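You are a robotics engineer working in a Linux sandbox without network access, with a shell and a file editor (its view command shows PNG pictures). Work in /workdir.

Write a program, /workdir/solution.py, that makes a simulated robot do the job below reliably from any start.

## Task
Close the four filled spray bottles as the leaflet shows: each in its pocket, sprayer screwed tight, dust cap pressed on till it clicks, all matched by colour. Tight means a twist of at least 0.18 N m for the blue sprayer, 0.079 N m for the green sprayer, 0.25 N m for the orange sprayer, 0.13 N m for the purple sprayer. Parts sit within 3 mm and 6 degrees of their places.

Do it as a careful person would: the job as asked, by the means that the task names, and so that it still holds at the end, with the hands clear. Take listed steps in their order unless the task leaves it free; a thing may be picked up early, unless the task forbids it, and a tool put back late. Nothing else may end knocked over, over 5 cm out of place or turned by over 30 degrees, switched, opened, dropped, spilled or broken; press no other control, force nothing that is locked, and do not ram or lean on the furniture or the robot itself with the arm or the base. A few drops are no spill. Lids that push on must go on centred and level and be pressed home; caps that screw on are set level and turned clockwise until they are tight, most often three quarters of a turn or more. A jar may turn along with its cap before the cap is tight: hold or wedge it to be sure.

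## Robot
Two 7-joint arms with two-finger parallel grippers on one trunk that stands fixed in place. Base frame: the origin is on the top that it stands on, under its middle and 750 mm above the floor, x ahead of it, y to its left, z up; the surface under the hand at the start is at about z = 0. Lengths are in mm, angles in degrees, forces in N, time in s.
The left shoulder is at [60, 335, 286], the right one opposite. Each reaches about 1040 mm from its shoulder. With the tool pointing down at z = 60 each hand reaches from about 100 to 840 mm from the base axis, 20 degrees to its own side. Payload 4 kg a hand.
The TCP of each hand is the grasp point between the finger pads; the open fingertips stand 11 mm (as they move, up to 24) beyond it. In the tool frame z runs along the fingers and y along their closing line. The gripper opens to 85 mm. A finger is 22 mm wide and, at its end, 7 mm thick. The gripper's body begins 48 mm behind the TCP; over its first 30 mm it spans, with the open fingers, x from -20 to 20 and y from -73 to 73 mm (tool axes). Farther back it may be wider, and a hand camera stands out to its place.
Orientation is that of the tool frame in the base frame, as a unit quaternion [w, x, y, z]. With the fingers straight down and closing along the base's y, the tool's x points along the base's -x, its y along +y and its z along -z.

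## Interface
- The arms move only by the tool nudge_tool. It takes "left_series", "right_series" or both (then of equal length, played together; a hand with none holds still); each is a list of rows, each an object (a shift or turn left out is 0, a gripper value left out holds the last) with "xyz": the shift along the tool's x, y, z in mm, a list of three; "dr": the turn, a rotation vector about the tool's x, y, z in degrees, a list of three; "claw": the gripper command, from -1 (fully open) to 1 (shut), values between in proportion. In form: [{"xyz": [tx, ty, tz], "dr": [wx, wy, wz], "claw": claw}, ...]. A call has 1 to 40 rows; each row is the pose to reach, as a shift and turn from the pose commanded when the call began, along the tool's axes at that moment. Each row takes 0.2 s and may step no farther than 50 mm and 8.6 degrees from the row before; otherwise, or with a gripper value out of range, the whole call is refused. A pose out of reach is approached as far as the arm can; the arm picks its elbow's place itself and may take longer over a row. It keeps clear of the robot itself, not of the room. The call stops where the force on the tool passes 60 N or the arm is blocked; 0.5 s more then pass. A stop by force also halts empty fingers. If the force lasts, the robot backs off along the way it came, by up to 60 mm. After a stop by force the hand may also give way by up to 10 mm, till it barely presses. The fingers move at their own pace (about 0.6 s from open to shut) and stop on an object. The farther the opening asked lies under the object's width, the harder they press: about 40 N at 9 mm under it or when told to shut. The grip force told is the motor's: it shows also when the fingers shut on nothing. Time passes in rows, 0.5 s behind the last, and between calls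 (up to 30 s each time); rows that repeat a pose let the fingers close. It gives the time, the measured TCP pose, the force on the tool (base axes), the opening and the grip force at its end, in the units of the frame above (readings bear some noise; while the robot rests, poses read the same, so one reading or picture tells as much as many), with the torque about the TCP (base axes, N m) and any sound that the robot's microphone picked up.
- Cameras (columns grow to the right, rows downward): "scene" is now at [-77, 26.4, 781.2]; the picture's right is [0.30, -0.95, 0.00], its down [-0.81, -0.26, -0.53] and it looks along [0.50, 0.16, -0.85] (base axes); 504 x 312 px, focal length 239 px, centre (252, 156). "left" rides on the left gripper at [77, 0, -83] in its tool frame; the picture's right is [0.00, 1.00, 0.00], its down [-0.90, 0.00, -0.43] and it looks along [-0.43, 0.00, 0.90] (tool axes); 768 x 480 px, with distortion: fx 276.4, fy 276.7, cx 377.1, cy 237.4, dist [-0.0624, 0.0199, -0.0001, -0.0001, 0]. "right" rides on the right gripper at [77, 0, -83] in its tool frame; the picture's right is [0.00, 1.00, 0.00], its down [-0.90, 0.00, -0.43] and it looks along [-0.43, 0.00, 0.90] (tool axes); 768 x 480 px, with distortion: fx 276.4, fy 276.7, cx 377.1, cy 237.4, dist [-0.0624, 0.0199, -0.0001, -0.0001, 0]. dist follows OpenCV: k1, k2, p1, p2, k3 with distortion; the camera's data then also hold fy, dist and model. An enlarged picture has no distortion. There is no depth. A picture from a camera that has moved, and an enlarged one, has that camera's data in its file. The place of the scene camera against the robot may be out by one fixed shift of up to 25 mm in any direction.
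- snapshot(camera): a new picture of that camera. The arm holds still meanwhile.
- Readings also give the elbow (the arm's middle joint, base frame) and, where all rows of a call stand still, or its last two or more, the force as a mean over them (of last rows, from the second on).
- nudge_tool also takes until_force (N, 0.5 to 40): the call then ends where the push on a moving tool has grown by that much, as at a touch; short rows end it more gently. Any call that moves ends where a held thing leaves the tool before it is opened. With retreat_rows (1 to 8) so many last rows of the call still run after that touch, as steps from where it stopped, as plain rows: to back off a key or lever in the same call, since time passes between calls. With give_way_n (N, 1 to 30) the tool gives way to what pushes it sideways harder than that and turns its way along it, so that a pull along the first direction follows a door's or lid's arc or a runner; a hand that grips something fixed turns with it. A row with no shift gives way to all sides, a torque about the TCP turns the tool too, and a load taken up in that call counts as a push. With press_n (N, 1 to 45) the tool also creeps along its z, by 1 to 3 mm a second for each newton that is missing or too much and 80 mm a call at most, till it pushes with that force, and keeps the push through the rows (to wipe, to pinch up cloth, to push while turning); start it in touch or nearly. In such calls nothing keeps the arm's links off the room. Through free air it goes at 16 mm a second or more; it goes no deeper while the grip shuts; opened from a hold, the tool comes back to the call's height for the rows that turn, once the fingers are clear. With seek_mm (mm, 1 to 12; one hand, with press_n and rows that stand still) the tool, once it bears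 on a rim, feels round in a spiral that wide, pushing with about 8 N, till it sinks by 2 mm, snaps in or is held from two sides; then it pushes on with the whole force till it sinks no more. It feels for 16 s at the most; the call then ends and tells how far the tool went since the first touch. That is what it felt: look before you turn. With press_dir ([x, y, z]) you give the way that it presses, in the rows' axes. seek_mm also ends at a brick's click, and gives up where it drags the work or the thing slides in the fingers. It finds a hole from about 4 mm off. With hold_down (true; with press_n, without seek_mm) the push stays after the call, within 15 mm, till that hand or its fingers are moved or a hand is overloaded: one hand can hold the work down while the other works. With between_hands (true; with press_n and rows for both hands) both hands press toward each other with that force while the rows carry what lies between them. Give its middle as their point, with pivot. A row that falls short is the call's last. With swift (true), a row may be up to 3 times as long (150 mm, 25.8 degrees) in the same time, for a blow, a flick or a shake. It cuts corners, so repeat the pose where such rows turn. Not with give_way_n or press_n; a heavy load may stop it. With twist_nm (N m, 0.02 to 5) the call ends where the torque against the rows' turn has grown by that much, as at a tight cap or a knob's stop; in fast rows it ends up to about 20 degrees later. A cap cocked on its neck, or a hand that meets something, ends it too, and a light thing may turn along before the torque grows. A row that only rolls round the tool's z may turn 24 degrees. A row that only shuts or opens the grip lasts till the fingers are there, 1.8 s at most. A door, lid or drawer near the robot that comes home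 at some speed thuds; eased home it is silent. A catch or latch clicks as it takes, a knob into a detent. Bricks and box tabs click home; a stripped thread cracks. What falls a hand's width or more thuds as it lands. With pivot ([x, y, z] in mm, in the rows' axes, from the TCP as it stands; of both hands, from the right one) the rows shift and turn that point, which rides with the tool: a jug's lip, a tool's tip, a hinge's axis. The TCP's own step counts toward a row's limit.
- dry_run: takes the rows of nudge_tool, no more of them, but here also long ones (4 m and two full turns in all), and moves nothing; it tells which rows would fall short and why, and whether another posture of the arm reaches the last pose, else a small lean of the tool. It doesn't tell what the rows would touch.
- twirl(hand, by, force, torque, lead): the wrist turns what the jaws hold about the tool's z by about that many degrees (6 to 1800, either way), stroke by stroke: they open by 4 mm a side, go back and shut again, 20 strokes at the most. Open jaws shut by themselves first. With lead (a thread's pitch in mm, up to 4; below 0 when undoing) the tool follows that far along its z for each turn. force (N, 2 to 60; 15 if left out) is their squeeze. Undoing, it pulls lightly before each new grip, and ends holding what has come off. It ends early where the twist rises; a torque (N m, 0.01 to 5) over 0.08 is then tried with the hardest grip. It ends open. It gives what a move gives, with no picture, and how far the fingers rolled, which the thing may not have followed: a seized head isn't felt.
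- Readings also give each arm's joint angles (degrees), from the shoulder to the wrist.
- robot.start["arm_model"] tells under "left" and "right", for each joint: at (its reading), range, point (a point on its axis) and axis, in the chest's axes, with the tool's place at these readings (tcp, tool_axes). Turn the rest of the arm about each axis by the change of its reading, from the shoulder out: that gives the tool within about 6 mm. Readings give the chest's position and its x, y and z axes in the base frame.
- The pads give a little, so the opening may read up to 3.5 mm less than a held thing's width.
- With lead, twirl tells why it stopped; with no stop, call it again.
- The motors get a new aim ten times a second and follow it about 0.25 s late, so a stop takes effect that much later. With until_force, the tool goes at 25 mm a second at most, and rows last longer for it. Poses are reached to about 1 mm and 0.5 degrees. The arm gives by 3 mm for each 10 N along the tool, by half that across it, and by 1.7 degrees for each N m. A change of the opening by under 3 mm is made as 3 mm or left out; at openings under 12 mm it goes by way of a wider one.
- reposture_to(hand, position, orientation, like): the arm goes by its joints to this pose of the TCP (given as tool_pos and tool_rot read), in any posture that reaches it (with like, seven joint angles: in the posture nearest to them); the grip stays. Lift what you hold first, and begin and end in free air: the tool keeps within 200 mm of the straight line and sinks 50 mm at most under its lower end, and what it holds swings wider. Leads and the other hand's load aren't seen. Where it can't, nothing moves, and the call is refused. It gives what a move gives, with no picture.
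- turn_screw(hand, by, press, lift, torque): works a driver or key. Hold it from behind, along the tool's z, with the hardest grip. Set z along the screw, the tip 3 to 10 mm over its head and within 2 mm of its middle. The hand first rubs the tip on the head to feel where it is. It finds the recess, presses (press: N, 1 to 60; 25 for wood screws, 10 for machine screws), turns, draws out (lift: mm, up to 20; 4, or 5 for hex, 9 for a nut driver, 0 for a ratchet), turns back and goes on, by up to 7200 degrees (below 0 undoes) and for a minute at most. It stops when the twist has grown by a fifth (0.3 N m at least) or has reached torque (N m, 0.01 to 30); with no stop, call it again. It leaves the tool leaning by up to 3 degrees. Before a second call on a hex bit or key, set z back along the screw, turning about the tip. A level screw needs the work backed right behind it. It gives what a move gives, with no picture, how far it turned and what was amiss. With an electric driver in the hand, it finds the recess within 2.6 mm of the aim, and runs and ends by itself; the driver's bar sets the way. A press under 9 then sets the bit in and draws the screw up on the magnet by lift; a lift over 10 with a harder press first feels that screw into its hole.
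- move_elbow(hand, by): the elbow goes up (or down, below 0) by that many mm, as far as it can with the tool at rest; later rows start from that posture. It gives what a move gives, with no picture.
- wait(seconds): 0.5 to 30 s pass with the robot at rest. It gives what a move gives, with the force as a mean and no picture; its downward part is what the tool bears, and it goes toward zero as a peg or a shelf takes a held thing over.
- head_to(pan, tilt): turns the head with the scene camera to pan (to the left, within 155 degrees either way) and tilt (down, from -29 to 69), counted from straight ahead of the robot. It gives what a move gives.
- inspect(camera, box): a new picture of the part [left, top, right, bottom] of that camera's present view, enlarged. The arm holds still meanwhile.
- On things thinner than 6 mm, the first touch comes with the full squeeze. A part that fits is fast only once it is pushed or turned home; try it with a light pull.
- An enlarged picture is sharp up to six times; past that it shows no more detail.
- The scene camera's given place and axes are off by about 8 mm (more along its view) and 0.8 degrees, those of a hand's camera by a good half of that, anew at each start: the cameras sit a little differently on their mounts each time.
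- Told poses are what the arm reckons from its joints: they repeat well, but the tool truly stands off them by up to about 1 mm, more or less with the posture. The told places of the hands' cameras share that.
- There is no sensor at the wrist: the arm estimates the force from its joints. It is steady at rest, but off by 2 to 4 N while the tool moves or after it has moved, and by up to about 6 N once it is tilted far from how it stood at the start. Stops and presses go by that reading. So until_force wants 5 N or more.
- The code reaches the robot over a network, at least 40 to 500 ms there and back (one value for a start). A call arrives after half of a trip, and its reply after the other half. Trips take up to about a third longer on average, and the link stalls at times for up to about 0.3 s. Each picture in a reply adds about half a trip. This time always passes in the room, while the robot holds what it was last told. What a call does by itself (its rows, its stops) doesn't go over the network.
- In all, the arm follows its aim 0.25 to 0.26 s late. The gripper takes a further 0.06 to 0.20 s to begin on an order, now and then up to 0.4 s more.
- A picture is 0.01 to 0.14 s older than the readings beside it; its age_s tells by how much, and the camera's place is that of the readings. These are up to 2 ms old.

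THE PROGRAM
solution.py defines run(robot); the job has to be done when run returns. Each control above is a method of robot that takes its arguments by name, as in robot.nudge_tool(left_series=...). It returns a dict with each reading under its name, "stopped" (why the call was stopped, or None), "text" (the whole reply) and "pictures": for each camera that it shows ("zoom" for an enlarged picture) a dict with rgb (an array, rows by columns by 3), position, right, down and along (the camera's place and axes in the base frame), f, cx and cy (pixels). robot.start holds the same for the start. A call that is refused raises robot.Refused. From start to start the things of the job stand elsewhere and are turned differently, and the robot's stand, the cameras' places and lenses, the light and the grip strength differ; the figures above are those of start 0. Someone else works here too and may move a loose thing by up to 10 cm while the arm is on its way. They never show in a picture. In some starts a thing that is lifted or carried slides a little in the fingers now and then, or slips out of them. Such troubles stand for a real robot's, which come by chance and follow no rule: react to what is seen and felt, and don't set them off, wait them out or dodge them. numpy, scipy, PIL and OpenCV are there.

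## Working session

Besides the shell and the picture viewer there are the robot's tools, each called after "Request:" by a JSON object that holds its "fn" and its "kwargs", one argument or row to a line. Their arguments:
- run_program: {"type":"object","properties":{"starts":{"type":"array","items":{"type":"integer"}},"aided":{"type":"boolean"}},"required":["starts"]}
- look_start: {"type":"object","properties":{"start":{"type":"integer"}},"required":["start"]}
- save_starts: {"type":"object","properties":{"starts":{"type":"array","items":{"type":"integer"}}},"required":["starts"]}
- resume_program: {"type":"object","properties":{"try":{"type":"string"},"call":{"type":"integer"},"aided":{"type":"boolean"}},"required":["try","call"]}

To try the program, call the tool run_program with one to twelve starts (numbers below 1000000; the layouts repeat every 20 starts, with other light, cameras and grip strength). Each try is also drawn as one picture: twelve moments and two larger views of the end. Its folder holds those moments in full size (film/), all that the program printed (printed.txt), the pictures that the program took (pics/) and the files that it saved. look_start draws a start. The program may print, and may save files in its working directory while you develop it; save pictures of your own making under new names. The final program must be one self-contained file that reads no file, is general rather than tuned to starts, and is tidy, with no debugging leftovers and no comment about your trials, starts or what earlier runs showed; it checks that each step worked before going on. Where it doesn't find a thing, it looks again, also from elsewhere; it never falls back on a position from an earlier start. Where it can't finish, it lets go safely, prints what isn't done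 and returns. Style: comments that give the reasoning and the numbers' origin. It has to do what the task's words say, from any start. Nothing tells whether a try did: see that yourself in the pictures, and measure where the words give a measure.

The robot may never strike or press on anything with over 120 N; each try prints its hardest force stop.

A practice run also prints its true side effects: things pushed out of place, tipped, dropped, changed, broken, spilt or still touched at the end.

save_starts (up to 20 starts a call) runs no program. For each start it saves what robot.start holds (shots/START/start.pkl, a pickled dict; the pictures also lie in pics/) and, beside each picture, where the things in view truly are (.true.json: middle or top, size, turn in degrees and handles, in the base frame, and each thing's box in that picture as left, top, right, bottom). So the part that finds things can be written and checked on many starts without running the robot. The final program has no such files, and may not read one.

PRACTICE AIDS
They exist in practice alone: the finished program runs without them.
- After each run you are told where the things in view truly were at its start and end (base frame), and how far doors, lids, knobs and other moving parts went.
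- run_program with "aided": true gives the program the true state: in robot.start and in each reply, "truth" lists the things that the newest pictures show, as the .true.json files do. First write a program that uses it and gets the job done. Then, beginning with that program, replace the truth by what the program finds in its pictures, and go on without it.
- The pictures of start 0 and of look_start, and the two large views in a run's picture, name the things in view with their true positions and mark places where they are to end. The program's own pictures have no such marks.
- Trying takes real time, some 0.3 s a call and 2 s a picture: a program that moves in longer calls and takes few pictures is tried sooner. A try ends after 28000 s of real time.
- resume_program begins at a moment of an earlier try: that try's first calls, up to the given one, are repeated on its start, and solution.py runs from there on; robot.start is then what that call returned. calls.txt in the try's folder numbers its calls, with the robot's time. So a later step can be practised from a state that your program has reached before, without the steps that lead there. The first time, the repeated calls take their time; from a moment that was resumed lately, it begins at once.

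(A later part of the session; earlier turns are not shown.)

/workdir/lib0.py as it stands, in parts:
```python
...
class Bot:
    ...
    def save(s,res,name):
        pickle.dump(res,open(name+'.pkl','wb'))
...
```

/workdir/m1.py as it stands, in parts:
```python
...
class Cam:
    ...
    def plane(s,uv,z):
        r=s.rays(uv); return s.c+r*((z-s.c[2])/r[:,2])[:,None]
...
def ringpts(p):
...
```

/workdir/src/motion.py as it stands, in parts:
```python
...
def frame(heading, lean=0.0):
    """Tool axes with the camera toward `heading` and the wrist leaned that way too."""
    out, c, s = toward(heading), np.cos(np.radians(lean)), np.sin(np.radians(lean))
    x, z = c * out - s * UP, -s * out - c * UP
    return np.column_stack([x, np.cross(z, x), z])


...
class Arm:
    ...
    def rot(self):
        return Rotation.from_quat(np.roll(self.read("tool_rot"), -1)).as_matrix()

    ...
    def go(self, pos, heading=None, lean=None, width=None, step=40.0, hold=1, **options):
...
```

Request:
{"fn": "run_program", "kwargs": {
  "starts": [1,3,14,18],
  "aided": true
}}

```text
start 1: the program ran to its end; ended at 14 s after 7 calls; force stops 0; side effects: none; picture: runs/014_start1/film.png
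truly, at the start (base frame, mm): fresh cleaner bottle middle [265.0, 120.0, 48.0], turned -10.0 degrees; mint cleaner bottle middle [361.0, 104.0, 48.0], turned 30.0 degrees; orange cleaner bottle middle [254.0, 61.0, 48.0], turned 70.0 degrees; lavender cleaner bottle middle [350.0, 44.0, 48.0], turned 110.0 degrees; blue sprayer middle [249.0, 453.0, 57.0], turned -102.0 degrees; green sprayer middle [347.0, 433.0, 57.0], turned -102.0 degrees; orange sprayer middle [201.0, 464.0, 57.0], turned -102.0 degrees; orange dust cap middle [309.0, 492.0, 96.0], turned -12.0 degrees; purple sprayer middle [298.0, 443.0, 57.0], turned -102.0 degrees; purple dust cap middle [358.0, 482.0, 96.0], turned -12.0 degrees; dust cap middle [660.0, 589.0, 108.0], turned -102.0 degrees; white spray button middle [660.0, 589.0, 109.0], slid to -0.0 (shut 0.0, open 6.0); sprayer middle [660.0, 589.0, 52.0], turned -102.0 degrees; green sprayer button middle [347.0, 433.0, 114.0], slid to -0.0 (shut 0.0, open 6.0); green pump head middle [747.0, 499.0, 160.0], slid to -0.0 (shut 0.0, open 11.0); purple sprayer button middle [298.0, 443.0, 114.0], slid to -0.0 (shut 0.0, open 6.0)
truly, at the end (base frame, mm): fresh cleaner bottle middle [265.0, 120.0, 48.0], turned -10.0 degrees; mint cleaner bottle middle [361.0, 104.0, 48.0], turned 30.0 degrees; orange cleaner bottle middle [254.0, 61.0, 48.0], turned 70.0 degrees; lavender cleaner bottle middle [350.0, 44.0, 48.0], turned 110.0 degrees; blue sprayer middle [249.0, 453.0, 57.0], turned -102.0 degrees; blue dust cap middle [211.0, 513.0, 96.0], turned -12.0 degrees; green sprayer middle [347.0, 433.0, 57.0], turned -102.0 degrees; green dust cap middle [260.0, 502.0, 96.0], turned -12.0 degrees; orange sprayer middle [201.0, 464.0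, 57.0], turned -102.0 degrees; orange dust cap middle [309.0, 492.0, 96.0], turned -12.0 degrees; purple sprayer middle [298.0, 443.0, 57.0], turned -102.0 degrees; purple dust cap middle [358.0, 482.0, 96.0], turned -12.0 degrees; purple sprayer button middle [298.0, 443.0, 114.0], slid to -0.0 (shut 0.0, open 6.0); green sprayer button middle [347.0, 433.0, 114.0], slid to -0.0 (shut 0.0, open 6.0); blue sprayer button middle [249.0, 453.0, 114.0], slid to -0.0 (shut 0.0, open 6.0); orange sprayer button middle [201.0, 464.0, 114.0], slid to -0.0 (shut 0.0, open 6.0)
truly, parts that move: white spray button slides from 0 (shut) to 6 (open) mm: -0 at the start, -0 to -0 on the way, -0 at the end; green sprayer button slides from 0 (shut) to 6 (open) mm: -0 at the start, -0 to -0 on the way, -0 at the end; green pump head slides from 0 (shut) to 11 (open) mm: -0 at the start, -0 to -0 on the way, -0 at the end; purple sprayer button slides from 0 (shut) to 6 (open) mm: -0 at the start, -0 to -0 on the way, -0 at the end; blue sprayer button slides from 0 (shut) to 6 (open) mm: -0 at the start, -0 to -0 on the way, -0 at the end; orange sprayer button slides from 0 (shut) to 6 (open) mm: -0 at the start, -0 to -0 on the way, -0 at the end
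  [2] r n5  [310.0, 130.7, 319.3] h180 l-0 j7 118.8 F [0.8, 0.0, 1.0] Tz 0.12 w 85.2 
  [4] r n6  [329.7, -51.0, 330.5] h180 l0 j7 134.9 F [1.3, 0.3, 2.1] Tz -0.01 w 85.2 
  [6] l n7  [318.8, 430.5, 330.2] h180 l0 j7 -162.6 F [0.1, 0.6, -1.7] Tz -0.05 w 85.2 
  [11] l n21  [320.4, 429.4, 286.0] h22 l0 j7 -3.4 F [0.3, -0.1, 0.6] Tz 0.23 w 85.2 
  [13] l n5  [320.4, 429.9, 279.9] h0 l-0 j7 18.0 F [-0.2, 0.5, -0.3] Tz 0.15 w 85.2

start 3: the program ran to its end; ended at 13 s after 7 calls; force stops 0; side effects: none; picture: runs/014_start3/film.png
truly, at the start (base frame, mm): fresh cleaner bottle middle [217.0, 124.0, 48.0], turned -15.0 degrees; mint cleaner bottle middle [311.0, 99.0, 48.0], turned 25.0 degrees; orange cleaner bottle middle [202.0, 66.0, 48.0], turned 65.0 degrees; lavender cleaner bottle middle [296.0, 41.0, 48.0], turned 105.0 degrees; green sprayer middle [308.0, 470.0, 57.0], turned -74.0 degrees; purple dust cap middle [294.0, 518.0, 96.0], turned 16.0 degrees; green sprayer button middle [308.0, 470.0, 114.0], slid to -0.0 (shut 0.0, open 6.0); capping leaflet middle [561.0, 129.0, 133.0], turned -105.0 degrees; green pump head middle [679.0, 502.0, 160.0], slid to -0.0 (shut 0.0, open 11.0); filled bottle tray middle [256.0, 83.0, 6.0], turned -105.0 degrees; green pump swivel middle [678.0, 499.0, 136.0], turned to 0.0 degrees (shut 0.0, open 90.0); dust cap middle [295.0, -198.0, 112.0], turned 40.0 degrees; black spray button middle [295.0, -198.0, 113.0], slid to -0.0 (shut 0.0, open 6.0); pink spray button middle [452.0, -195.0, 106.0], slid to -0.0 (shut 0.0, open 6.0); dust cap middle [648.0, 596.0, 108.0], turned -91.0 degrees; white spray button middle [648.0, 596.0, 109.0], slid to -0.0 (shut 0.0, open 6.0)
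truly, at the end (base frame, mm): fresh cleaner bottle middle [217.0, 124.0, 48.0], turned -15.0 degrees; mint cleaner bottle middle [311.0, 99.0, 48.0], turned 25.0 degrees; orange cleaner bottle middle [202.0, 66.0, 48.0], turned 65.0 degrees; lavender cleaner bottle middle [296.0, 41.0, 48.0], turned 105.0 degrees; blue sprayer middle [211.0, 443.0, 57.0], turned -74.0 degrees; blue dust cap middle [150.0, 477.0, 96.0], turned 16.0 degrees; green sprayer middle [308.0, 470.0, 57.0], turned -74.0 degrees; green dust cap middle [198.0, 491.0, 96.0], turned 16.0 degrees; orange sprayer middle [163.0, 429.0, 57.0], turned -74.0 degrees; orange dust cap middle [246.0, 504.0, 96.0], turned 16.0 degrees; purple sprayer middle [259.0, 456.0, 57.0], turned -74.0 degrees; purple dust cap middle [294.0, 518.0, 96.0], turned 16.0 degrees; green sprayer button middle [308.0, 470.0, 114.0], slid to -0.0 (shut 0.0, open 6.0); purple sprayer button middle [259.0, 456.0, 114.0], slid to -0.0 (shut 0.0, open 6.0); blue sprayer button middle [211.0, 443.0, 114.0], slid to -0.0 (shut 0.0, open 6.0); orange sprayer button middle [163.0, 429.0, 114.0], slid to -0.0 (shut 0.0, open 6.0)
truly, parts that move: green sprayer button slides from 0 (shut) to 6 (open) mm: -0 at the start, -0 to -0 on the way, -0 at the end; green pump head slides from 0 (shut) to 11 (open) mm: -0 at the start, -0 to -0 on the way, -0 at the end; green pump swivel turns from 0 (shut) to 90 (open) degrees: 0 at the start, 0 to 0 on the way, 0 at the end; black spray button slides from 0 (shut) to 6 (open) mm: -0 at the start, -0 to -0 on the way, -0 at the end; pink spray button slides from 0 (shut) to 6 (open) mm: -0 at the start, -0 to -0 on the way, -0 at the end; white spray button slides from 0 (shut) to 6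 (open) mm: -0 at the start, -0 to -0 on the way, -0 at the end; purple sprayer button slides from 0 (shut) to 6 (open) mm: -0 at the start, -0 to -0 on the way, -0 at the end; blue sprayer button slides from 0 (shut) to 6 (open) mm: -0 at the start, -0 to -0 on the way, -0 at the end
  [2] r n6  [310.1, 130.2, 319.8] h180 l-0 j7 118.0 F [0.9, 0.1, -0.5] Tz -0.08 w 85.2 
  [4] r n6  [329.9, -50.2, 330.5] h180 l-0 j7 134.4 F [-0.3, -0.1, -0.7] Tz 0.04 w 85.2 
  [6] l n5  [319.7, 430.1, 330.0] h180 l0 j7 -167.6 F [1.5, 0.5, -0.1] Tz 0.01 w 85.2 
  [11] l n22  [320.3, 430.0, 285.8] h21 l-0 j7 -41.4 F [2.1, 0.4, -0.1] Tz 0.04 w 85.2 
  [12] l n5  [319.6, 429.7, 280.3] h0 l-0 j7 -27.7 F [1.7, 0.4, -0.9] Tz 0.08 w 85.2

start 14: the program ran to its end; ended at 13 s after 7 calls; force stops 0; side effects: none; picture: runs/014_start14/film.png
truly, at the start (base frame, mm): fresh cleaner bottle middle [229.0, 56.0, 48.0], turned -1.0 degrees; mint cleaner bottle middle [327.0, 55.0, 48.0], turned 39.0 degrees; orange cleaner bottle middle [228.0, -4.0, 48.0], turned 79.0 degrees; lavender cleaner bottle middle [326.0, -5.0, 48.0], turned 119.0 degrees; blue sprayer middle [195.0, 411.0, 57.0], turned -94.0 degrees; green sprayer middle [295.0, 404.0, 57.0], turned -94.0 degrees; green dust cap middle [198.0, 461.0, 96.0], turned -4.0 degrees; orange dust cap middle [248.0, 458.0, 96.0], turned -4.0 degrees; purple sprayer middle [245.0, 408.0, 57.0], turned -94.0 degrees; purple dust cap middle [298.0, 454.0, 96.0], turned -4.0 degrees; green sprayer button middle [295.0, 404.0, 114.0], slid to -0.0 (shut 0.0, open 6.0); purple sprayer button middle [245.0, 408.0, 114.0], slid to -0.0 (shut 0.0, open 6.0); blue sprayer button middle [195.0, 411.0, 114.0], slid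 to -0.0 (shut 0.0, open 6.0); filled bottle tray middle [278.0, 26.0, 6.0], turned -91.0 degrees; dust cap middle [295.0, -248.0, 112.0], turned 40.0 degrees; black spray button middle [295.0, -248.0, 113.0], slid to -0.0 (shut 0.0, open 6.0)
truly, at the end (base frame, mm): fresh cleaner bottle middle [229.0, 56.0, 48.0], turned -1.0 degrees; mint cleaner bottle middle [327.0, 55.0, 48.0], turned 39.0 degrees; orange cleaner bottle middle [228.0, -4.0, 48.0], turned 79.0 degrees; lavender cleaner bottle middle [326.0, -5.0, 48.0], turned 119.0 degrees; blue sprayer middle [195.0, 411.0, 57.0], turned -94.0 degrees; blue dust cap middle [149.0, 464.0, 96.0], turned -4.0 degrees; green sprayer middle [295.0, 404.0, 57.0], turned -94.0 degrees; green dust cap middle [198.0, 461.0, 96.0], turned -4.0 degrees; orange sprayer middle [145.0, 414.0, 57.0], turned -94.0 degrees; orange dust cap middle [248.0, 458.0, 96.0], turned -4.0 degrees; purple sprayer middle [245.0, 408.0, 57.0], turned -94.0 degrees; purple dust cap middle [298.0, 454.0, 96.0], turned -4.0 degrees; green sprayer button middle [295.0, 404.0, 114.0], slid to -0.0 (shut 0.0, open 6.0); purple sprayer button middle [245.0, 408.0, 114.0], slid to -0.0 (shut 0.0, open 6.0); blue sprayer button middle [195.0, 411.0, 114.0], slid to -0.0 (shut 0.0, open 6.0); orange sprayer button middle [145.0, 414.0, 114.0], slid to -0.0 (shut 0.0, open 6.0)
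truly, parts that move: green sprayer button slides from 0 (shut) to 6 (open) mm: -0 at the start, -0 to -0 on the way, -0 at the end; purple sprayer button slides from 0 (shut) to 6 (open) mm: -0 at the start, -0 to -0 on the way, -0 at the end; blue sprayer button slides from 0 (shut) to 6 (open) mm: -0 at the start, -0 to -0 on the way, -0 at the end; black spray button slides from 0 (shut) to 6 (open) mm: -0 at the start, -0 to -0 on the way, -0 at the end; orange sprayer button slides from 0 (shut) to 6 (open) mm: -0 at the start, -0 to -0 on the way, -0 at the end
  [2] r n6  [309.9, 130.0, 319.9] h180 l0 j7 117.7 F [1.9, -1.2, -1.7] Tz 0.05 w 85.2 
  [4] r n6  [329.2, -50.3, 330.3] h180 l0 j7 133.9 F [1.1, -0.9, -0.9] Tz 0.06 w 85.2 
  [6] l n4  [319.4, 430.3, 329.7] h180 l-0 j7 -159.8 F [0.1, -1.0, -1.5] Tz -0.02 w 85.2 
  [11] l n21  [320.1, 429.6, 286.5] h22 l-0 j7 -2.5 F [0.5, -2.3, -0.6] Tz -0.04 w 85.2 
  [12] l n5  [320.0, 431.0, 279.9] h0 l-0 j7 20.8 F [-1.0, -2.2, -1.3] Tz -0.08 w 85.2

start 18: the program ran to its end; ended at 12 s after 7 calls; force stops 0; side effects: none; picture: runs/014_start18/film.png
truly, at the start (base frame, mm): fresh cleaner bottle middle [230.0, 115.0, 48.0], turned 3.0 degrees; mint cleaner bottle middle [328.0, 121.0, 48.0], turned 43.0 degrees; orange cleaner bottle middle [234.0, 55.0, 48.0], turned 83.0 degrees; lavender cleaner bottle middle [331.0, 61.0, 48.0], turned 123.0 degrees; blue sprayer middle [194.0, 433.0, 57.0], turned -82.0 degrees; green sprayer middle [293.0, 446.0, 57.0], turned -82.0 degrees; orange dust cap middle [237.0, 489.0, 96.0], turned 8.0 degrees; purple sprayer middle [244.0, 439.0, 57.0], turned -82.0 degrees; purple dust cap middle [286.0, 496.0, 96.0], turned 8.0 degrees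; green sprayer button middle [293.0, 446.0, 114.0], slid to -0.0 (shut 0.0, open 6.0); purple sprayer button middle [244.0, 439.0, 114.0], slid to -0.0 (shut 0.0, open 6.0); capping leaflet middle [524.0, 158.0, 133.0], turned -83.0 degrees; dust cap middle [295.0, -198.0, 112.0], turned 40.0 degrees; black spray button middle [295.0, -198.0, 113.0], slid to -0.0 (shut 0.0, open 6.0); pink spray button middle [452.0, -195.0, 106.0], slid to -0.0 (shut 0.0, open 6.0); dust cap middle [372.0, -227.0, 112.0], turned -70.0 degrees
truly, at the end (base frame, mm): fresh cleaner bottle middle [230.0, 115.0, 48.0], turned 3.0 degrees; mint cleaner bottle middle [328.0, 121.0, 48.0], turned 43.0 degrees; orange cleaner bottle middle [234.0, 55.0, 48.0], turned 83.0 degrees; lavender cleaner bottle middle [331.0, 61.0, 48.0], turned 123.0 degrees; blue sprayer middle [194.0, 433.0, 57.0], turned -82.0 degrees; blue dust cap middle [138.0, 475.0, 96.0], turned 8.0 degrees; green sprayer middle [293.0, 446.0, 57.0], turned -82.0 degrees; green dust cap middle [187.0, 482.0, 96.0], turned 8.0 degrees; orange sprayer middle [145.0, 426.0, 57.0], turned -82.0 degrees; orange dust cap middle [237.0, 489.0, 96.0], turned 8.0 degrees; purple sprayer middle [244.0, 439.0, 57.0], turned -82.0 degrees; purple dust cap middle [286.0, 496.0, 96.0], turned 8.0 degrees; green sprayer button middle [293.0, 446.0, 114.0], slid to -0.0 (shut 0.0, open 6.0); purple sprayer button middle [244.0, 439.0, 114.0], slid to -0.0 (shut 0.0, open 6.0); blue sprayer button middle [194.0, 433.0, 114.0], slid to -0.0 (shut 0.0, open 6.0); orange sprayer button middle [145.0, 426.0, 114.0], slid to -0.0 (shut 0.0, open 6.0)
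truly, parts that move: green sprayer button slides from 0 (shut) to 6 (open) mm: -0 at the start, -0 to -0 on the way, -0 at the end; purple sprayer button slides from 0 (shut) to 6 (open) mm: -0 at the start, -0 to -0 on the way, -0 at the end; black spray button slides from 0 (shut) to 6 (open) mm: -0 at the start, -0 to -0 on the way, -0 at the end; pink spray button slides from 0 (shut) to 6 (open) mm: -0 at the start, -0 to -0 on the way, -0 at the end; white spray button slides from 0 (shut) to 6 (open) mm: -0 at the start, -0 to -0 on the way, -0 at the end; blue sprayer button slides from 0 (shut) to 6 (open) mm: -0 at the start, -0 to -0 on the way, -0 at the end; orange sprayer button slides from 0 (shut) to 6 (open) mm: -0 at the start, -0 to -0 on the way, -0 at the end
  [2] r n6  [309.7, 130.2, 319.9] h180 l0 j7 117.9 F [0.0, 0.0, -0.6] Tz -0.05 w 85.1 
  [4] r n6  [330.1, -50.8, 329.9] h180 l-0 j7 134.4 F [0.8, 1.8, 0.5] Tz -0.03 w 85.1 
  [5] l n4  [319.6, 430.0, 330.0] h180 l0 j7 -161.6 F [-0.2, 2.0, 1.1] Tz -0.15 w 85.1 
  [10] l n21  [320.3, 430.1, 286.3] h22 l0 j7 -3.6 F [-1.9, 1.2, 3.6] Tz 0.04 w 85.1 
  [12] l n5  [320.4, 430.1, 279.4] h0 l0 j7 19.5 F [-0.2, 1.8, -0.1] Tz -0.02 w 85.1
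```

```bash
cd /workdir; cat > vw.py <<'E'
import sys,pickle,glob,numpy as np,cv2
from PIL import Image
def load(f):
    p=pickle.load(open(f,'rb')); p['rgb']=cv2.imdecode(p['rgb'],cv2.IMREAD_UNCHANGED); return p
def mont(ims,cols=None,out='pics/m.png',w=None):
    n=len(ims); cols=cols or (1 if n==1 else 2 if n<=4 else 3 if n<=9 else 4)
    w=w or min(768,1728//cols); h=int(w*ims[0].shape[0]/ims[0].shape[1])
    ims=[cv2.resize(np.ascontiguousarray(i),(w,h),interpolation=cv2.INTER_AREA) for i in ims]
    while len(ims)%cols: ims.append(ims[0]*0)
    Image.fromarray(np.vstack([np.hstack(ims[i:i+cols]) for i in range(0,len(ims),cols)])).save(out)
if __name__=='__main__':
    fs=[f for a in sys.argv[1:] for f in sorted(glob.glob(a))]; print(fs)
    mont([load(f)['rgb'][::-1,::-1] for f in fs])
E
python3 vw.py 'runs/014_start*/*.pkl'; python3 - <<'E'
from vw import *
from m1 import *
for f in sorted(glob.glob('runs/014_start*/001*.pkl')):
    p=load(f); o=ringpts(p); print(f,{k:Cam(p).plane(v[0],30).mean(0)[:2].round().tolist() for k,v in o.items()}, [t for t in p['truth'] if 'block' in t['name']])
E
```

```text
['runs/014_start1/001_rs.pkl', 'runs/014_start1/002_ls.pkl', 'runs/014_start14/001_rs.pkl', 'runs/014_start14/002_ls.pkl', 'runs/014_start18/001_rs.pkl', 'runs/014_start18/002_ls.pkl', 'runs/014_start3/001_rs.pkl', 'runs/014_start3/002_ls.pkl']
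runs/014_start1/001_rs.pkl {'blue': [288.0, 308.0], 'green': [288.0, 233.0], 'orange': [213.0, 308.0], 'purple': [213.0, 233.0]} []
runs/014_start14/001_rs.pkl {'blue': [243.0, 253.0], 'green': [243.0, 180.0], 'orange': [169.0, 252.0], 'purple': [170.0, 179.0]} []
runs/014_start18/001_rs.pkl {'blue': [242.0, 306.0], 'green': [242.0, 231.0], 'orange': [166.0, 307.0], 'purple': [166.0, 231.0]} []
runs/014_start3/001_rs.pkl {'blue': [235.0, 310.0], 'green': [235.0, 235.0], 'orange': [160.0, 311.0], 'purple': [160.0, 235.0]} []
```

View /workdir/pics/m.png

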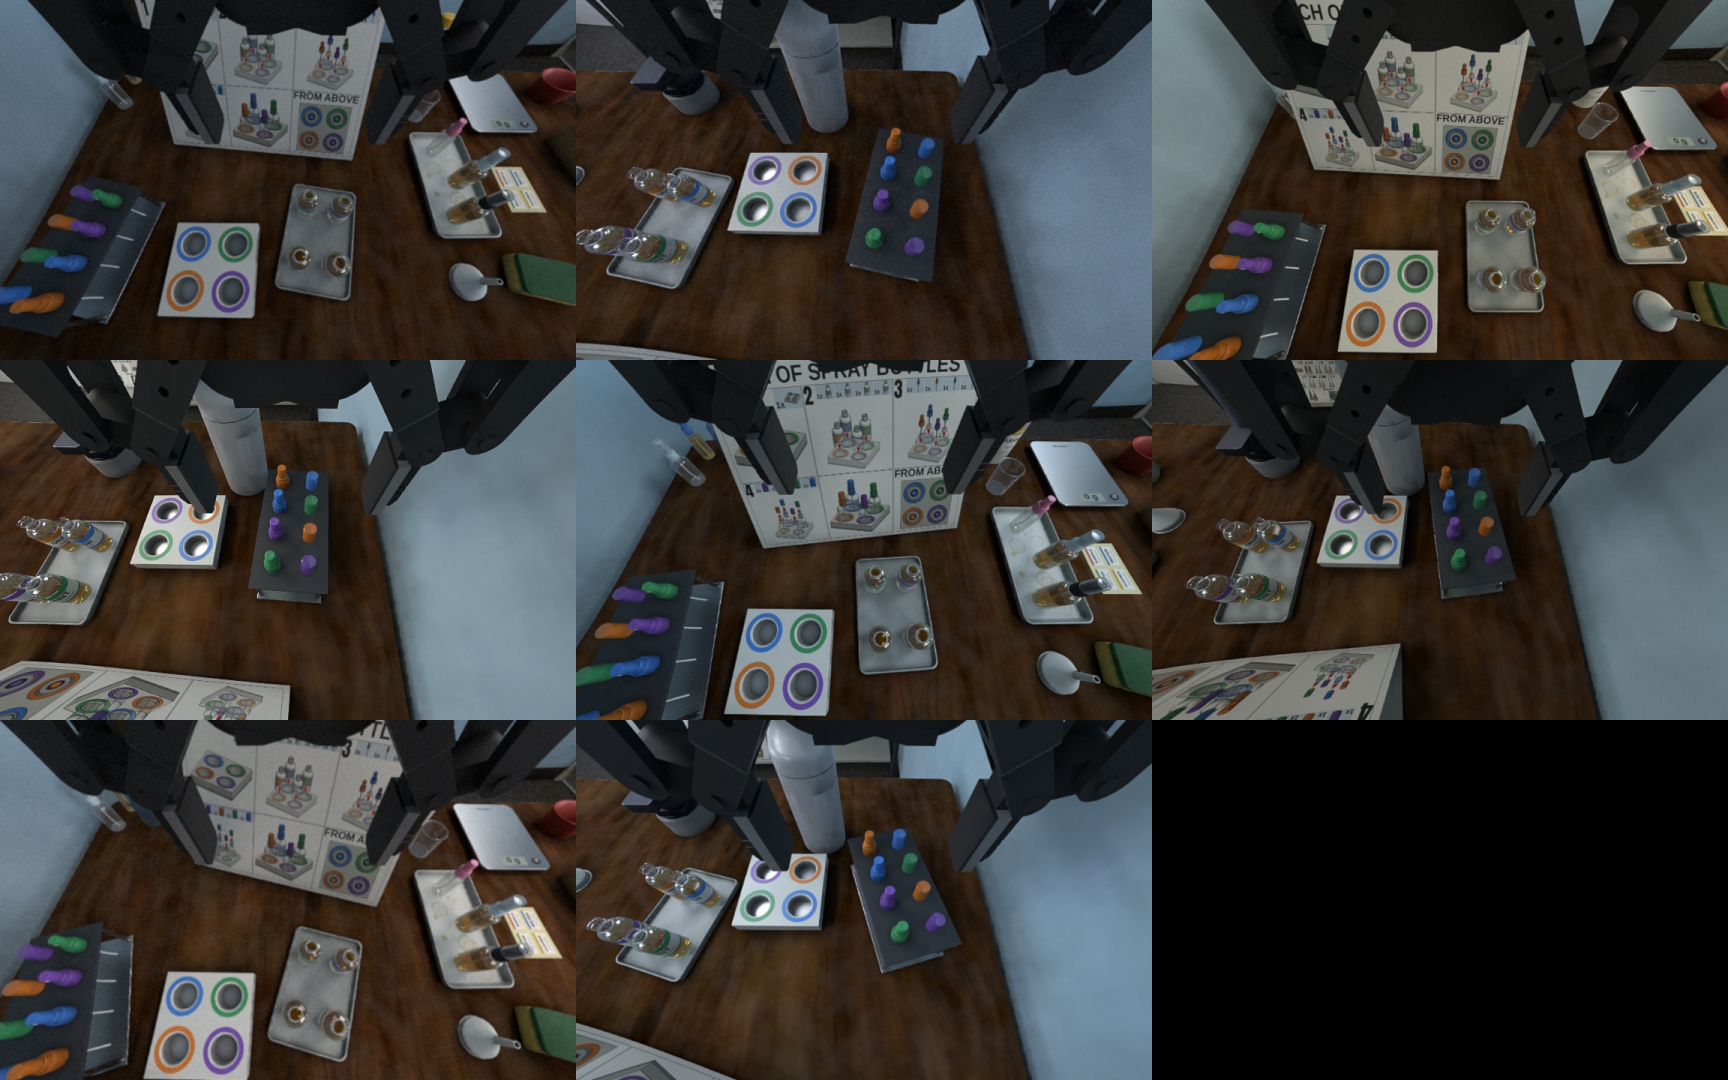

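```bash
cd /workdir; cat > src/dev.py <<'E'

import pickle
_LOGF=open('log.txt','w')
def note(*a):
    print(*a,file=_LOGF,flush=True)
def LOG(arm, rows, options, reply):
    s=arm.side
    extra=[l for l in reply['text'].split('\n') if l and not l.startswith(('left_','right_','chest','head','time','left joints','right joints'))]
    note(f"  [{reply['time']:.0f}] {s[0]} n{len(rows)}", options or '', reply[s+'_tool_pos'], 'h%.0f l%.0f'%(arm.heading,arm.lean), 'j',[round(j) for j in reply[s+'_joint angles']],'F',reply[s+'_force'],'Tz',reply[s+'_wrist_torque'][2],'w',reply[s+'_grip_width'], extra or '')
NPIC=[0]
def keep(reply, arm, name):
    NPIC[0]+=1
    p=dict(list(reply['pictures'].values())[0]); p['truth']=reply.get('truth'); p['tool']=(arm.pos,arm.rot,arm.width); p['side']=arm.side
    p['rgb']=cv2.imencode('.png',p['rgb'])[1]
    pickle.dump(p,open(f'{NPIC[0]:03d}_{name}.pkl','wb'))
    note('PIC',NPIC[0],name)
    return reply
def true(reply):
    return {t['name']:t for t in reply.get('truth') or []}
def dry(arm,poses):
    rows=[{'xyz':(arm.rot.T@(np.array(p,float)-arm.pos)).tolist(),'dr':Rotation.from_matrix(arm.rot.T@frame(h,l)).as_rotvec(degrees=True).tolist()} for p,h,l in poses]
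    return arm.robot.dry_run(**{arm.side+'_series':rows})
E
cat > src/x.py <<'E'

def run(robot):
    rd=dict(robot.start); L=Arm(robot,'left',rd); R=Arm(robot,'right',rd)
    note(rd['left_joint angles'],rd['left_elbow'])
    L.go([430,470,330],120,0)
    L.go([430,470,330],30,0)
    for h in range(120,-100,-15):
        R.go([260,230,200],h,0)
        r=dry(R,[([160,311,200],h,0),([160,311,125],h,0),([160,311,70],h,0)])
        note(h,r['text'], [k for k in r if k not in ('text',)] if h==120 else '')
E
cat src/motion.py src/dev.py src/x.py > solution.py
```

```text
(no output)
```

Request:
{"fn": "run_program", "kwargs": {
  "starts": [3]
}}

```text
start 3: the program ran to its end; ended at 30 s after 32 calls; force stops 0; side effects: none; picture: runs/015_start3/film.png
truly, at the start (base frame, mm): fresh cleaner bottle middle [217.0, 124.0, 48.0], turned -15.0 degrees; mint cleaner bottle middle [311.0, 99.0, 48.0], turned 25.0 degrees; orange cleaner bottle middle [202.0, 66.0, 48.0], turned 65.0 degrees; lavender cleaner bottle middle [296.0, 41.0, 48.0], turned 105.0 degrees; green sprayer middle [308.0, 470.0, 57.0], turned -74.0 degrees; purple dust cap middle [294.0, 518.0, 96.0], turned 16.0 degrees; green sprayer button middle [308.0, 470.0, 114.0], slid to -0.0 (shut 0.0, open 6.0); capping leaflet middle [561.0, 129.0, 133.0], turned -105.0 degrees; green pump head middle [679.0, 502.0, 160.0], slid to -0.0 (shut 0.0, open 11.0); filled bottle tray middle [256.0, 83.0, 6.0], turned -105.0 degrees; green pump swivel middle [678.0, 499.0, 136.0], turned to 0.0 degrees (shut 0.0, open 90.0); dust cap middle [295.0, -198.0, 112.0], turned 40.0 degrees; black spray button middle [295.0, -198.0, 113.0], slid to -0.0 (shut 0.0, open 6.0); pink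 spray button middle [452.0, -195.0, 106.0], slid to -0.0 (shut 0.0, open 6.0); dust cap middle [648.0, 596.0, 108.0], turned -91.0 degrees; white spray button middle [648.0, 596.0, 109.0], slid to -0.0 (shut 0.0, open 6.0)
truly, at the end (base frame, mm): fresh cleaner bottle middle [217.0, 124.0, 48.0], turned -15.0 degrees; mint cleaner bottle middle [311.0, 99.0, 48.0], turned 25.0 degrees; orange cleaner bottle middle [202.0, 66.0, 48.0], turned 65.0 degrees; blue sprayer middle [211.0, 443.0, 57.0], turned -74.0 degrees; blue dust cap middle [150.0, 477.0, 96.0], turned 16.0 degrees; green sprayer middle [308.0, 470.0, 57.0], turned -74.0 degrees; green dust cap middle [198.0, 491.0, 96.0], turned 16.0 degrees; orange sprayer middle [163.0, 429.0, 57.0], turned -74.0 degrees; orange dust cap middle [246.0, 504.0, 96.0], turned 16.0 degrees; purple sprayer middle [259.0, 456.0, 57.0], turned -74.0 degrees; purple dust cap middle [294.0, 518.0, 96.0], turned 16.0 degrees; capping block middle [202.0, 270.0, 15.0], turned -90.0 degrees; blue sprayer button middle [211.0, 443.0, 114.0], slid to -0.0 (shut 0.0, open 6.0); orange sprayer button middle [163.0, 429.0, 114.0], slid to -0.0 (shut 0.0, open 6.0); purple sprayer button middle [259.0, 456.0, 114.0], slid to -0.0 (shut 0.0, open 6.0); filled bottle tray middle [256.0, 83.0, 6.0], turned -105.0 degrees
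truly, parts that move: green sprayer button slides from 0 (shut) to 6 (open) mm: -0 at the start, -0 to -0 on the way, -0 at the end; green pump head slides from 0 (shut) to 11 (open) mm: -0 at the start, -0 to -0 on the way, -0 at the end; green pump swivel turns from 0 (shut) to 90 (open) degrees: 0 at the start, 0 to 0 on the way, 0 at the end; black spray button slides from 0 (shut) to 6 (open) mm: -0 at the start, -0 to -0 on the way, -0 at the end; pink spray button slides from 0 (shut) to 6 (open) mm: -0 at the start, -0 to -0 on the way, -0 at the end; white spray button slides from 0 (shut) to 6 (open) mm: -0 at the start, -0 to -0 on the way, -0 at the end; blue sprayer button slides from 0 (shut) to 6 (open) mm: -0 at the start, -0 to -0 on the way, -0 at the end; orange sprayer button slides from 0 (shut) to 6 (open) mm: -0 at the start, -0 to -0 on the way, -0 at the end
```

```bash
cd /workdir; cat runs/015_start3/log.txt | cut -c1-420
```

```text
[17.8, 22.2, 58.1, 91.5, -19.3, 77.1, -137.2] [219.1, 288.0, 673.0]
  [2] l n9  [430.0, 469.7, 330.0] h120 l0 j [14, 14, 45, 90, -10, 80, -88] F [0.3, -0.7, -0.1] Tz -0.03 w 85.2 
  [6] l n13  [429.8, 470.3, 330.3] h30 l-0 j [2, 12, 29, 90, -6, 80, -3] F [1.1, 0.1, -0.2] Tz 0.04 w 85.2 
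  [8] r n9  [260.0, 230.2, 200.1] h120 l-0 j [76, 44, 12, 61, -9, 76, 56] F [0.5, 0.0, 1.5] Tz -0.14 w 85.2 
120 right hand would fall short: row 1, 2, 3 (row 1: the arm would meet the other arm; short by 46.0 mm and 0.0 degrees; no clear posture reaches the last pose from here; it does with the tool turned by [4.0, 14.0, 0.0] degrees about the base axes) ['stopped', 'right hand would fall short', 'pictures']
  [10] r n4  [260.4, 230.2, 200.3] h105 l0 j [78, 44, 16, 62, -11, 76, 41] F [-0.3, -0.5, -0.6] Tz 0.12 w 85.2 
105 right hand would fall short: row 1, 2, 3 (row 1: the arm would meet the other arm; short by 46.0 mm and 0.0 degrees; no clear posture reaches the last pose from here) 
  [11] r n3  [259.1, 229.5, 199.3] h90 l0 j [79, 44, 18, 62, -13, 76, 28] F [0.5, 0.6, -0.3] Tz -0.1 w 85.2 
90 right hand would fall short: row 1, 2, 3 (row 1: the arm would meet the other arm; short by 45.0 mm and 0.0 degrees; no clear posture reaches the last pose from here) 
  [13] r n4  [260.9, 229.8, 200.1] h75 l-0 j [81, 44, 23, 62, -16, 76, 15] F [0.5, 0.1, -0.5] Tz 0.03 w 85.2 
75 right hand would fall short: row 1, 2, 3 (row 1: the arm would meet the other arm; short by 46.0 mm and 0.0 degrees; no clear posture reaches the last pose from here) 
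  [14] r n3  [259.2, 230.3, 200.0] h60 l-0 j [82, 45, 26, 62, -18, 77, 1] F [-0.4, 0.8, -0.3] Tz -0.06 w 85.2 
60 right hand would fall short: row 1, 2, 3 (row 1: the arm would meet the other arm; short by 45.0 mm and 0.0 degrees; no clear posture reaches the last pose from here) 
  [16] r n4  [260.0, 230.2, 199.5] h45 l0 j [83, 45, 29, 62, -21, 78, -12] F [0.8, -0.1, -0.9] Tz 0.03 w 85.2 
45 right hand would fall short: row 1, 2, 3 (row 1: the arm would meet the other arm; short by 46.0 mm and 0.0 degrees; no clear posture reaches the last pose from here; it does with the tool turned by [21.0, 21.0, 0.0] degrees about the base axes) 
  [17] r n4  [260.3, 229.8, 200.7] h30 l0 j [85, 46, 33, 62, -24, 78, -25] F [-0.1, -0.6, -0.2] Tz -0.02 w 85.2 
30 right hand would fall short: row 1, 2, 3 (row 1: the arm would meet the other arm; short by 46.0 mm and 0.0 degrees; no clear posture reaches the last pose from here; it does with the tool turned by [13.0, 7.0, 0.0] degrees about the base axes) 
  [19] r n4  [260.4, 229.9, 200.2] h15 l-0 j [87, 46, 36, 62, -26, 79, -40] F [-1.2, 0.2, -0.5] Tz -0.02 w 85.2 
15 right hand would fall short: row 1, 2, 3 (row 1: the arm would meet the other arm; short by 46.0 mm and 0.0 degrees; no clear posture reaches the last pose from here; it does with the tool turned by [14.0, 4.0, 0.0] degrees about the base axes) 
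  [20] r n3  [259.6, 229.5, 199.8] h-0 l0 j [88, 47, 39, 62, -28, 79, -53] F [0.5, 0.6, -0.2] Tz -0.17 w 85.2 
0 right hand would fall short: row 1, 2, 3 (row 1: the arm would meet the other arm; short by 47.0 mm and 0.0 degrees; no clear posture reaches the last pose from here; it does with the tool turned by [0.0, 15.0, 0.0] degrees about the base axes) 
  [22] r n3  [260.2, 230.9, 199.9] h-15 l-0 j [89, 48, 43, 62, -31, 80, -66] F [-0.1, -0.4, 0.2] Tz -0.17 w 85.2 
-15 right hand would fall short: row 1, 2, 3 (row 1: the arm would meet the other arm; short by 47.0 mm and 0.0 degrees; no clear posture reaches the last pose from here; it does with the tool turned by [4.0, 14.0, 0.0] degrees about the base axes) 
  [24] r n4  [260.2, 229.6, 199.8] h-30 l-0 j [90, 48, 46, 62, -33, 81, -80] F [1.1, -1.8, -0.2] Tz -0.09 w 85.2 
-30 right hand would fall short: row 1, 2, 3 (row 1: the arm would meet the other arm; short by 47.0 mm and 0.0 degrees; no clear posture reaches the last pose from here; it does with the tool turned by [7.0, 13.0, 0.0] degrees about the base axes) 
  [25] r n3  [259.2, 230.1, 199.8] h-45 l0 j [91, 49, 49, 62, -35, 82, -94] F [-0.2, 0.8, 0.1] Tz -0.12 w 85.2 
-45 right hand would fall short: row 1, 2, 3 (row 1: the arm would meet the other arm; short by 47.0 mm and 0.0 degrees; no clear posture reaches the last pose from here; it does with the tool turned by [0.0, 15.0, 0.0] degrees about the base axes) 
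  [26] r n3  [259.9, 230.0, 200.1] h-60 l0 j [93, 50, 53, 62, -38, 83, -108] F [-0.2, -0.5, -0.1] Tz -0.15 w 85.2 
-60 right hand would fall short: row 1, 2, 3 (row 1: the arm would meet the other arm; short by 47.0 mm and 0.0 degrees; no clear posture reaches the last pose from here; it does with the tool turned by [4.0, 15.0, 0.0] degrees about the base axes) 
  [28] r n3  [260.4, 229.9, 200.9] h-75 l-0 j [94, 51, 55, 63, -40, 84, -121] F [0.2, 0.1, -0.8] Tz -0.18 w 85.2 
-75 right hand would fall short: row 1, 2, 3 (row 1: the arm would meet the other arm; short by 47.0 mm and 0.0 degrees; no clear posture reaches the last pose from here) 
  [30] r n4  [259.6, 230.2, 199.3] h-90 l-0 j [94, 52, 57, 62, -42, 85, -136] F [-0.7, -1.3, -0.3] Tz -0.02 w 85.2 
-90 right hand would fall short: row 1, 2, 3 (row 1: the arm would meet the other arm; short by 45.0 mm and 0.0 degrees; no clear posture reaches the last pose from here) 
```

```bash
cd /workdir; cat > src/x.py <<'E'

def run(robot):
    rd=dict(robot.start); L=Arm(robot,'left',rd); R=Arm(robot,'right',rd)
    R.go([260,200,200],180,0,width=25)
    L.go([400,470,380],90,0,width=20)
    L.go([230,490,430],20,0)
    note(rd['left_elbow'])
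    rd.update(robot.move_elbow(hand='left',by=200)); note(rd['left_elbow'],rd['left_joint angles'])
    for h in range(120,-100,-20):
        R.go([260,230,200],h,0)
        r=dry(R,[([164.5,307.5,200],h,0),([164.5,307.5,125],h,0),([164.5,307.5,70],h,0)])
        note(h,r['text'])
    rd.update(robot.move_elbow(hand='right',by=200)); note(rd['right_elbow'],rd['right_joint angles'])
    R.go([330,270,150],0,0,width=0)
    R.go([310,270,36],0,0)
    R.go([260,270,36],0,0,until_force=25)
    R.go([330,270,36],0,0)
    R.go([330,200,250],0,0)
    keep(robot.snapshot(camera='right'),R,'a')
E
cat src/motion.py src/dev.py src/x.py > solution.py
```

```text
(no output)
```

Request:
{"fn": "run_program", "kwargs": {
  "starts": [3],
  "aided": true
}}

```text
start 3: the program ran to its end; ended at 42 s after 33 calls; force stops 0; side effects: none; picture: runs/016_start3/film.png
truly, at the start (base frame, mm): fresh cleaner bottle middle [217.0, 124.0, 48.0], turned -15.0 degrees; mint cleaner bottle middle [311.0, 99.0, 48.0], turned 25.0 degrees; orange cleaner bottle middle [202.0, 66.0, 48.0], turned 65.0 degrees; lavender cleaner bottle middle [296.0, 41.0, 48.0], turned 105.0 degrees; green sprayer middle [308.0, 470.0, 57.0], turned -74.0 degrees; purple dust cap middle [294.0, 518.0, 96.0], turned 16.0 degrees; green sprayer button middle [308.0, 470.0, 114.0], slid to -0.0 (shut 0.0, open 6.0); capping leaflet middle [561.0, 129.0, 133.0], turned -105.0 degrees; green pump head middle [679.0, 502.0, 160.0], slid to -0.0 (shut 0.0, open 11.0); filled bottle tray middle [256.0, 83.0, 6.0], turned -105.0 degrees; green pump swivel middle [678.0, 499.0, 136.0], turned to 0.0 degrees (shut 0.0, open 90.0); dust cap middle [295.0, -198.0, 112.0], turned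 40.0 degrees; black spray button middle [295.0, -198.0, 113.0], slid to -0.0 (shut 0.0, open 6.0); pink spray button middle [452.0, -195.0, 106.0], slid to -0.0 (shut 0.0, open 6.0); dust cap middle [648.0, 596.0, 108.0], turned -91.0 degrees; white spray button middle [648.0, 596.0, 109.0], slid to -0.0 (shut 0.0, open 6.0)
truly, at the end (base frame, mm): fresh cleaner bottle middle [217.0, 124.0, 48.0], turned -15.0 degrees; mint cleaner bottle middle [311.0, 99.0, 48.0], turned 25.0 degrees; orange cleaner bottle middle [202.0, 66.0, 48.0], turned 65.0 degrees; lavender cleaner bottle middle [296.0, 41.0, 48.0], turned 105.0 degrees; blue sprayer middle [211.0, 443.0, 57.0], turned -74.0 degrees; blue dust cap middle [150.0, 477.0, 96.0], turned 16.0 degrees; green sprayer middle [308.0, 470.0, 57.0], turned -74.0 degrees; green dust cap middle [198.0, 491.0, 96.0], turned 16.0 degrees; orange sprayer middle [163.0, 429.0, 57.0], turned -74.0 degrees; orange dust cap middle [246.0, 504.0, 96.0], turned 16.0 degrees; purple sprayer middle [259.0, 456.0, 57.0], turned -74.0 degrees; purple dust cap middle [294.0, 518.0, 96.0], turned 16.0 degrees; filled bottle tray middle [256.0, 83.0, 6.0], turned -105.0 degrees; capping block middle [181.0, 270.0, 15.0], turned -90.0 degrees; capping leaflet middle [561.0, 129.0, 133.0], turned -105.0 degrees; purple sprayer button middle [259.0, 456.0, 114.0], slid to -0.0 (shut 0.0, open 6.0)
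truly, parts that move: green sprayer button slides from 0 (shut) to 6 (open) mm: -0 at the start, -0 to -0 on the way, -0 at the end; green pump head slides from 0 (shut) to 11 (open) mm: -0 at the start, -0 to -0 on the way, -0 at the end; green pump swivel turns from 0 (shut) to 90 (open) degrees: 0 at the start, 0 to 0 on the way, 0 at the end; black spray button slides from 0 (shut) to 6 (open) mm: -0 at the start, -0 to -0 on the way, -0 at the end; pink spray button slides from 0 (shut) to 6 (open) mm: -0 at the start, -0 to -0 on the way, -0 at the end; white spray button slides from 0 (shut) to 6 (open) mm: -0 at the start, -0 to -0 on the way, -0 at the end; purple sprayer button slides from 0 (shut) to 6 (open) mm: -0 at the start, -0 to -0 on the way, -0 at the end
```

```bash
cd /workdir; cat runs/016_start3/log.txt | cut -c1-320
```

```text
  [2] r n7  [259.8, 200.3, 200.4] h180 l-0 j [69, 40, -1, 69, 0, 72, 110] F [0.8, 0.1, 0.1] Tz -0.07 w 24.8 
  [5] l n13  [399.8, 470.0, 379.9] h90 l0 j [12, 8, 41, 86, -5, 88, -61] F [1.8, -0.3, -1.7] Tz -0.06 w 20.5 
  [8] l n11  [230.8, 490.2, 431.1] h20 l0 j [18, -18, 41, 94, 12, 100, 3] F [2.3, 0.4, 0.5] Tz -0.11 w 20.5 
[-55.0, 376.0, 687.9]
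[-44.0, 348.9, 693.0] [6.8, -15.1, 34.7, 93.8, 8.7, 98.8, 8.4]
  [12] r n9  [259.6, 229.6, 199.8] h120 l0 j [77, 44, 13, 61, -9, 76, 56] F [-0.1, -1.0, 0.5] Tz 0.02 w 24.8 
120 right hand would fall short: row 2, 3 (row 2: the arm would meet the other arm; short by 73.0 mm and 0.0 degrees; no clear posture reaches the last pose from here; it does with the tool turned by [4.0, 14.0, 0.0] degrees about the base axes)
  [14] r n4  [260.2, 230.7, 200.2] h100 l-0 j [78, 44, 17, 62, -12, 76, 38] F [-0.7, 0.6, -0.2] Tz 0.03 w 24.8 
100 right hand would fall short: row 1, 2, 3 (row 1: the arm would meet the other arm; short by 13.0 mm and 0.0 degrees; no clear posture reaches the last pose from here; it does with the tool turned by [-3.0, 15.0, 0.0] degrees about the base axes)
  [15] r n4  [260.1, 229.2, 199.7] h80 l-0 j [80, 44, 21, 62, -15, 76, 19] F [-0.5, -0.1, 0.2] Tz -0.04 w 24.8 
80 right hand would fall short: row 1, 2, 3 (row 1: the arm would meet the other arm; short by 14.0 mm and 0.0 degrees; no clear posture reaches the last pose from here; it does with the tool turned by [3.0, 15.0, 0.0] degrees about the base axes)
  [17] r n4  [260.2, 230.6, 200.0] h60 l0 j [82, 45, 27, 62, -19, 77, 2] F [-0.3, -0.9, 0.2] Tz -0.03 w 24.8 
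60 right hand would fall short: row 1, 2, 3 (row 1: the arm would meet the other arm; short by 12.0 mm and 0.0 degrees; no clear posture reaches the last pose from here; it does with the tool turned by [8.0, 13.0, 0.0] degrees about the base axes)
  [18] r n4  [260.0, 229.4, 200.0] h40 l-0 j [84, 45, 31, 62, -22, 78, -17] F [0.3, -0.2, 0.3] Tz -0.08 w 24.8 
40 right hand would fall short: row 2, 3 (row 2: the arm would meet the robot's body; short by 21.0 mm and 0.0 degrees; no clear posture reaches the last pose from here; it does with the tool turned by [11.0, 10.0, 0.0] degrees about the base axes)
  [20] r n4  [260.2, 230.2, 200.0] h20 l0 j [86, 46, 36, 62, -26, 79, -34] F [-0.6, 0.1, -0.4] Tz 0.05 w 24.8 
20 right hand would fall short: row 2, 3 (row 2: the arm would meet the other arm; short by 68.0 mm and 0.0 degrees; no clear posture reaches the last pose from here; it does with the tool turned by [14.0, 5.0, 0.0] degrees about the base axes)
  [22] r n4  [259.4, 230.4, 199.9] h-0 l-0 j [88, 47, 40, 62, -28, 80, -53] F [0.2, -1.1, -0.4] Tz -0.06 w 24.8 
0 right hand would fall short: row 2, 3 (row 2: the arm would meet the other arm; short by 49.0 mm and 0.0 degrees; no clear posture reaches the last pose from here; it does with the tool turned by [15.0, 0.0, 0.0] degrees about the base axes)
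  [23] r n4  [260.3, 229.8, 200.0] h-20 l0 j [89, 48, 43, 63, -31, 80, -71] F [0.2, -1.0, 0.3] Tz -0.02 w 24.8 
-20 right hand would fall short: row 1, 2, 3 (row 1: the arm would meet the other arm; short by 4.0 mm and 0.0 degrees; no clear posture reaches the last pose from here; it does with the tool turned by [5.0, 14.0, 0.0] degrees about the base axes)
  [25] r n4  [260.3, 229.6, 199.8] h-40 l0 j [91, 49, 48, 63, -35, 82, -88] F [-0.8, 0.0, -0.3] Tz 0.01 w 24.8 
-40 right hand would fall short: row 3 (row 3: the arm would meet the robot's body; short by 52.0 mm and 0.0 degrees; no clear posture reaches the last pose from here; it does with the tool turned by [-1.0, 15.0, 0.0] degrees about the base axes)
  [26] r n4  [259.3, 230.4, 200.5] h-60 l-0 j [92, 50, 52, 62, -38, 83, -108] F [-0.9, -0.5, 0.0] Tz -0.19 w 24.8 
-60 every row is in reach
  [28] r n4  [260.1, 229.9, 199.7] h-80 l-0 j [94, 52, 57, 63, -41, 84, -126] F [0.2, -1.2, -0.2] Tz -0.15 w 24.8 
-80 right hand would fall short: row 1, 2, 3 (row 1: the arm would meet the other arm; short by 13.0 mm and 0.0 degrees; no clear posture reaches the last pose from here; it does with the tool turned by [-3.0, 15.0, 0.0] degrees about the base axes)
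[132.0, -46.1, 587.9] [76.9, 43.9, 14.3, 61.5, -10.1, 75.7, -143.8]
  [34] r n12  [330.3, 269.5, 149.4] h-0 l0 j [65, 57, -3, 44, 2, 80, -67] F [-0.3, 0.1, -0.2] Tz -0.18 w 0.0 
  [35] r n4  [309.9, 270.5, 35.5] h-0 l-0 j [66, 61, -3, 56, 3, 62, -69] F [0.1, -0.2, 0.0] Tz -0.11 w 0.0 
  [38] r n3 {'until_force': 25} [266.8, 269.5, 37.3] h-0 l-1 j [70, 59, -3, 60, 3, 61, -73] F [9.0, -0.2, -0.4] Tz -0.25 w 0.0 
  [39] r n3  [322.7, 270.7, 34.1] h0 l1 j [64, 63, -4, 53, 3, 64, -67] F [0.2, -0.4, 0.3] Tz -0.07 w 0.0 
  [42] r n7  [330.0, 200.8, 250.5] h0 l-0 j [62, 42, -4, 54, 3, 83, -64] F [-0.4, 0.1, 0.1] Tz 0.05 w 0.0 
PIC 1 a
```

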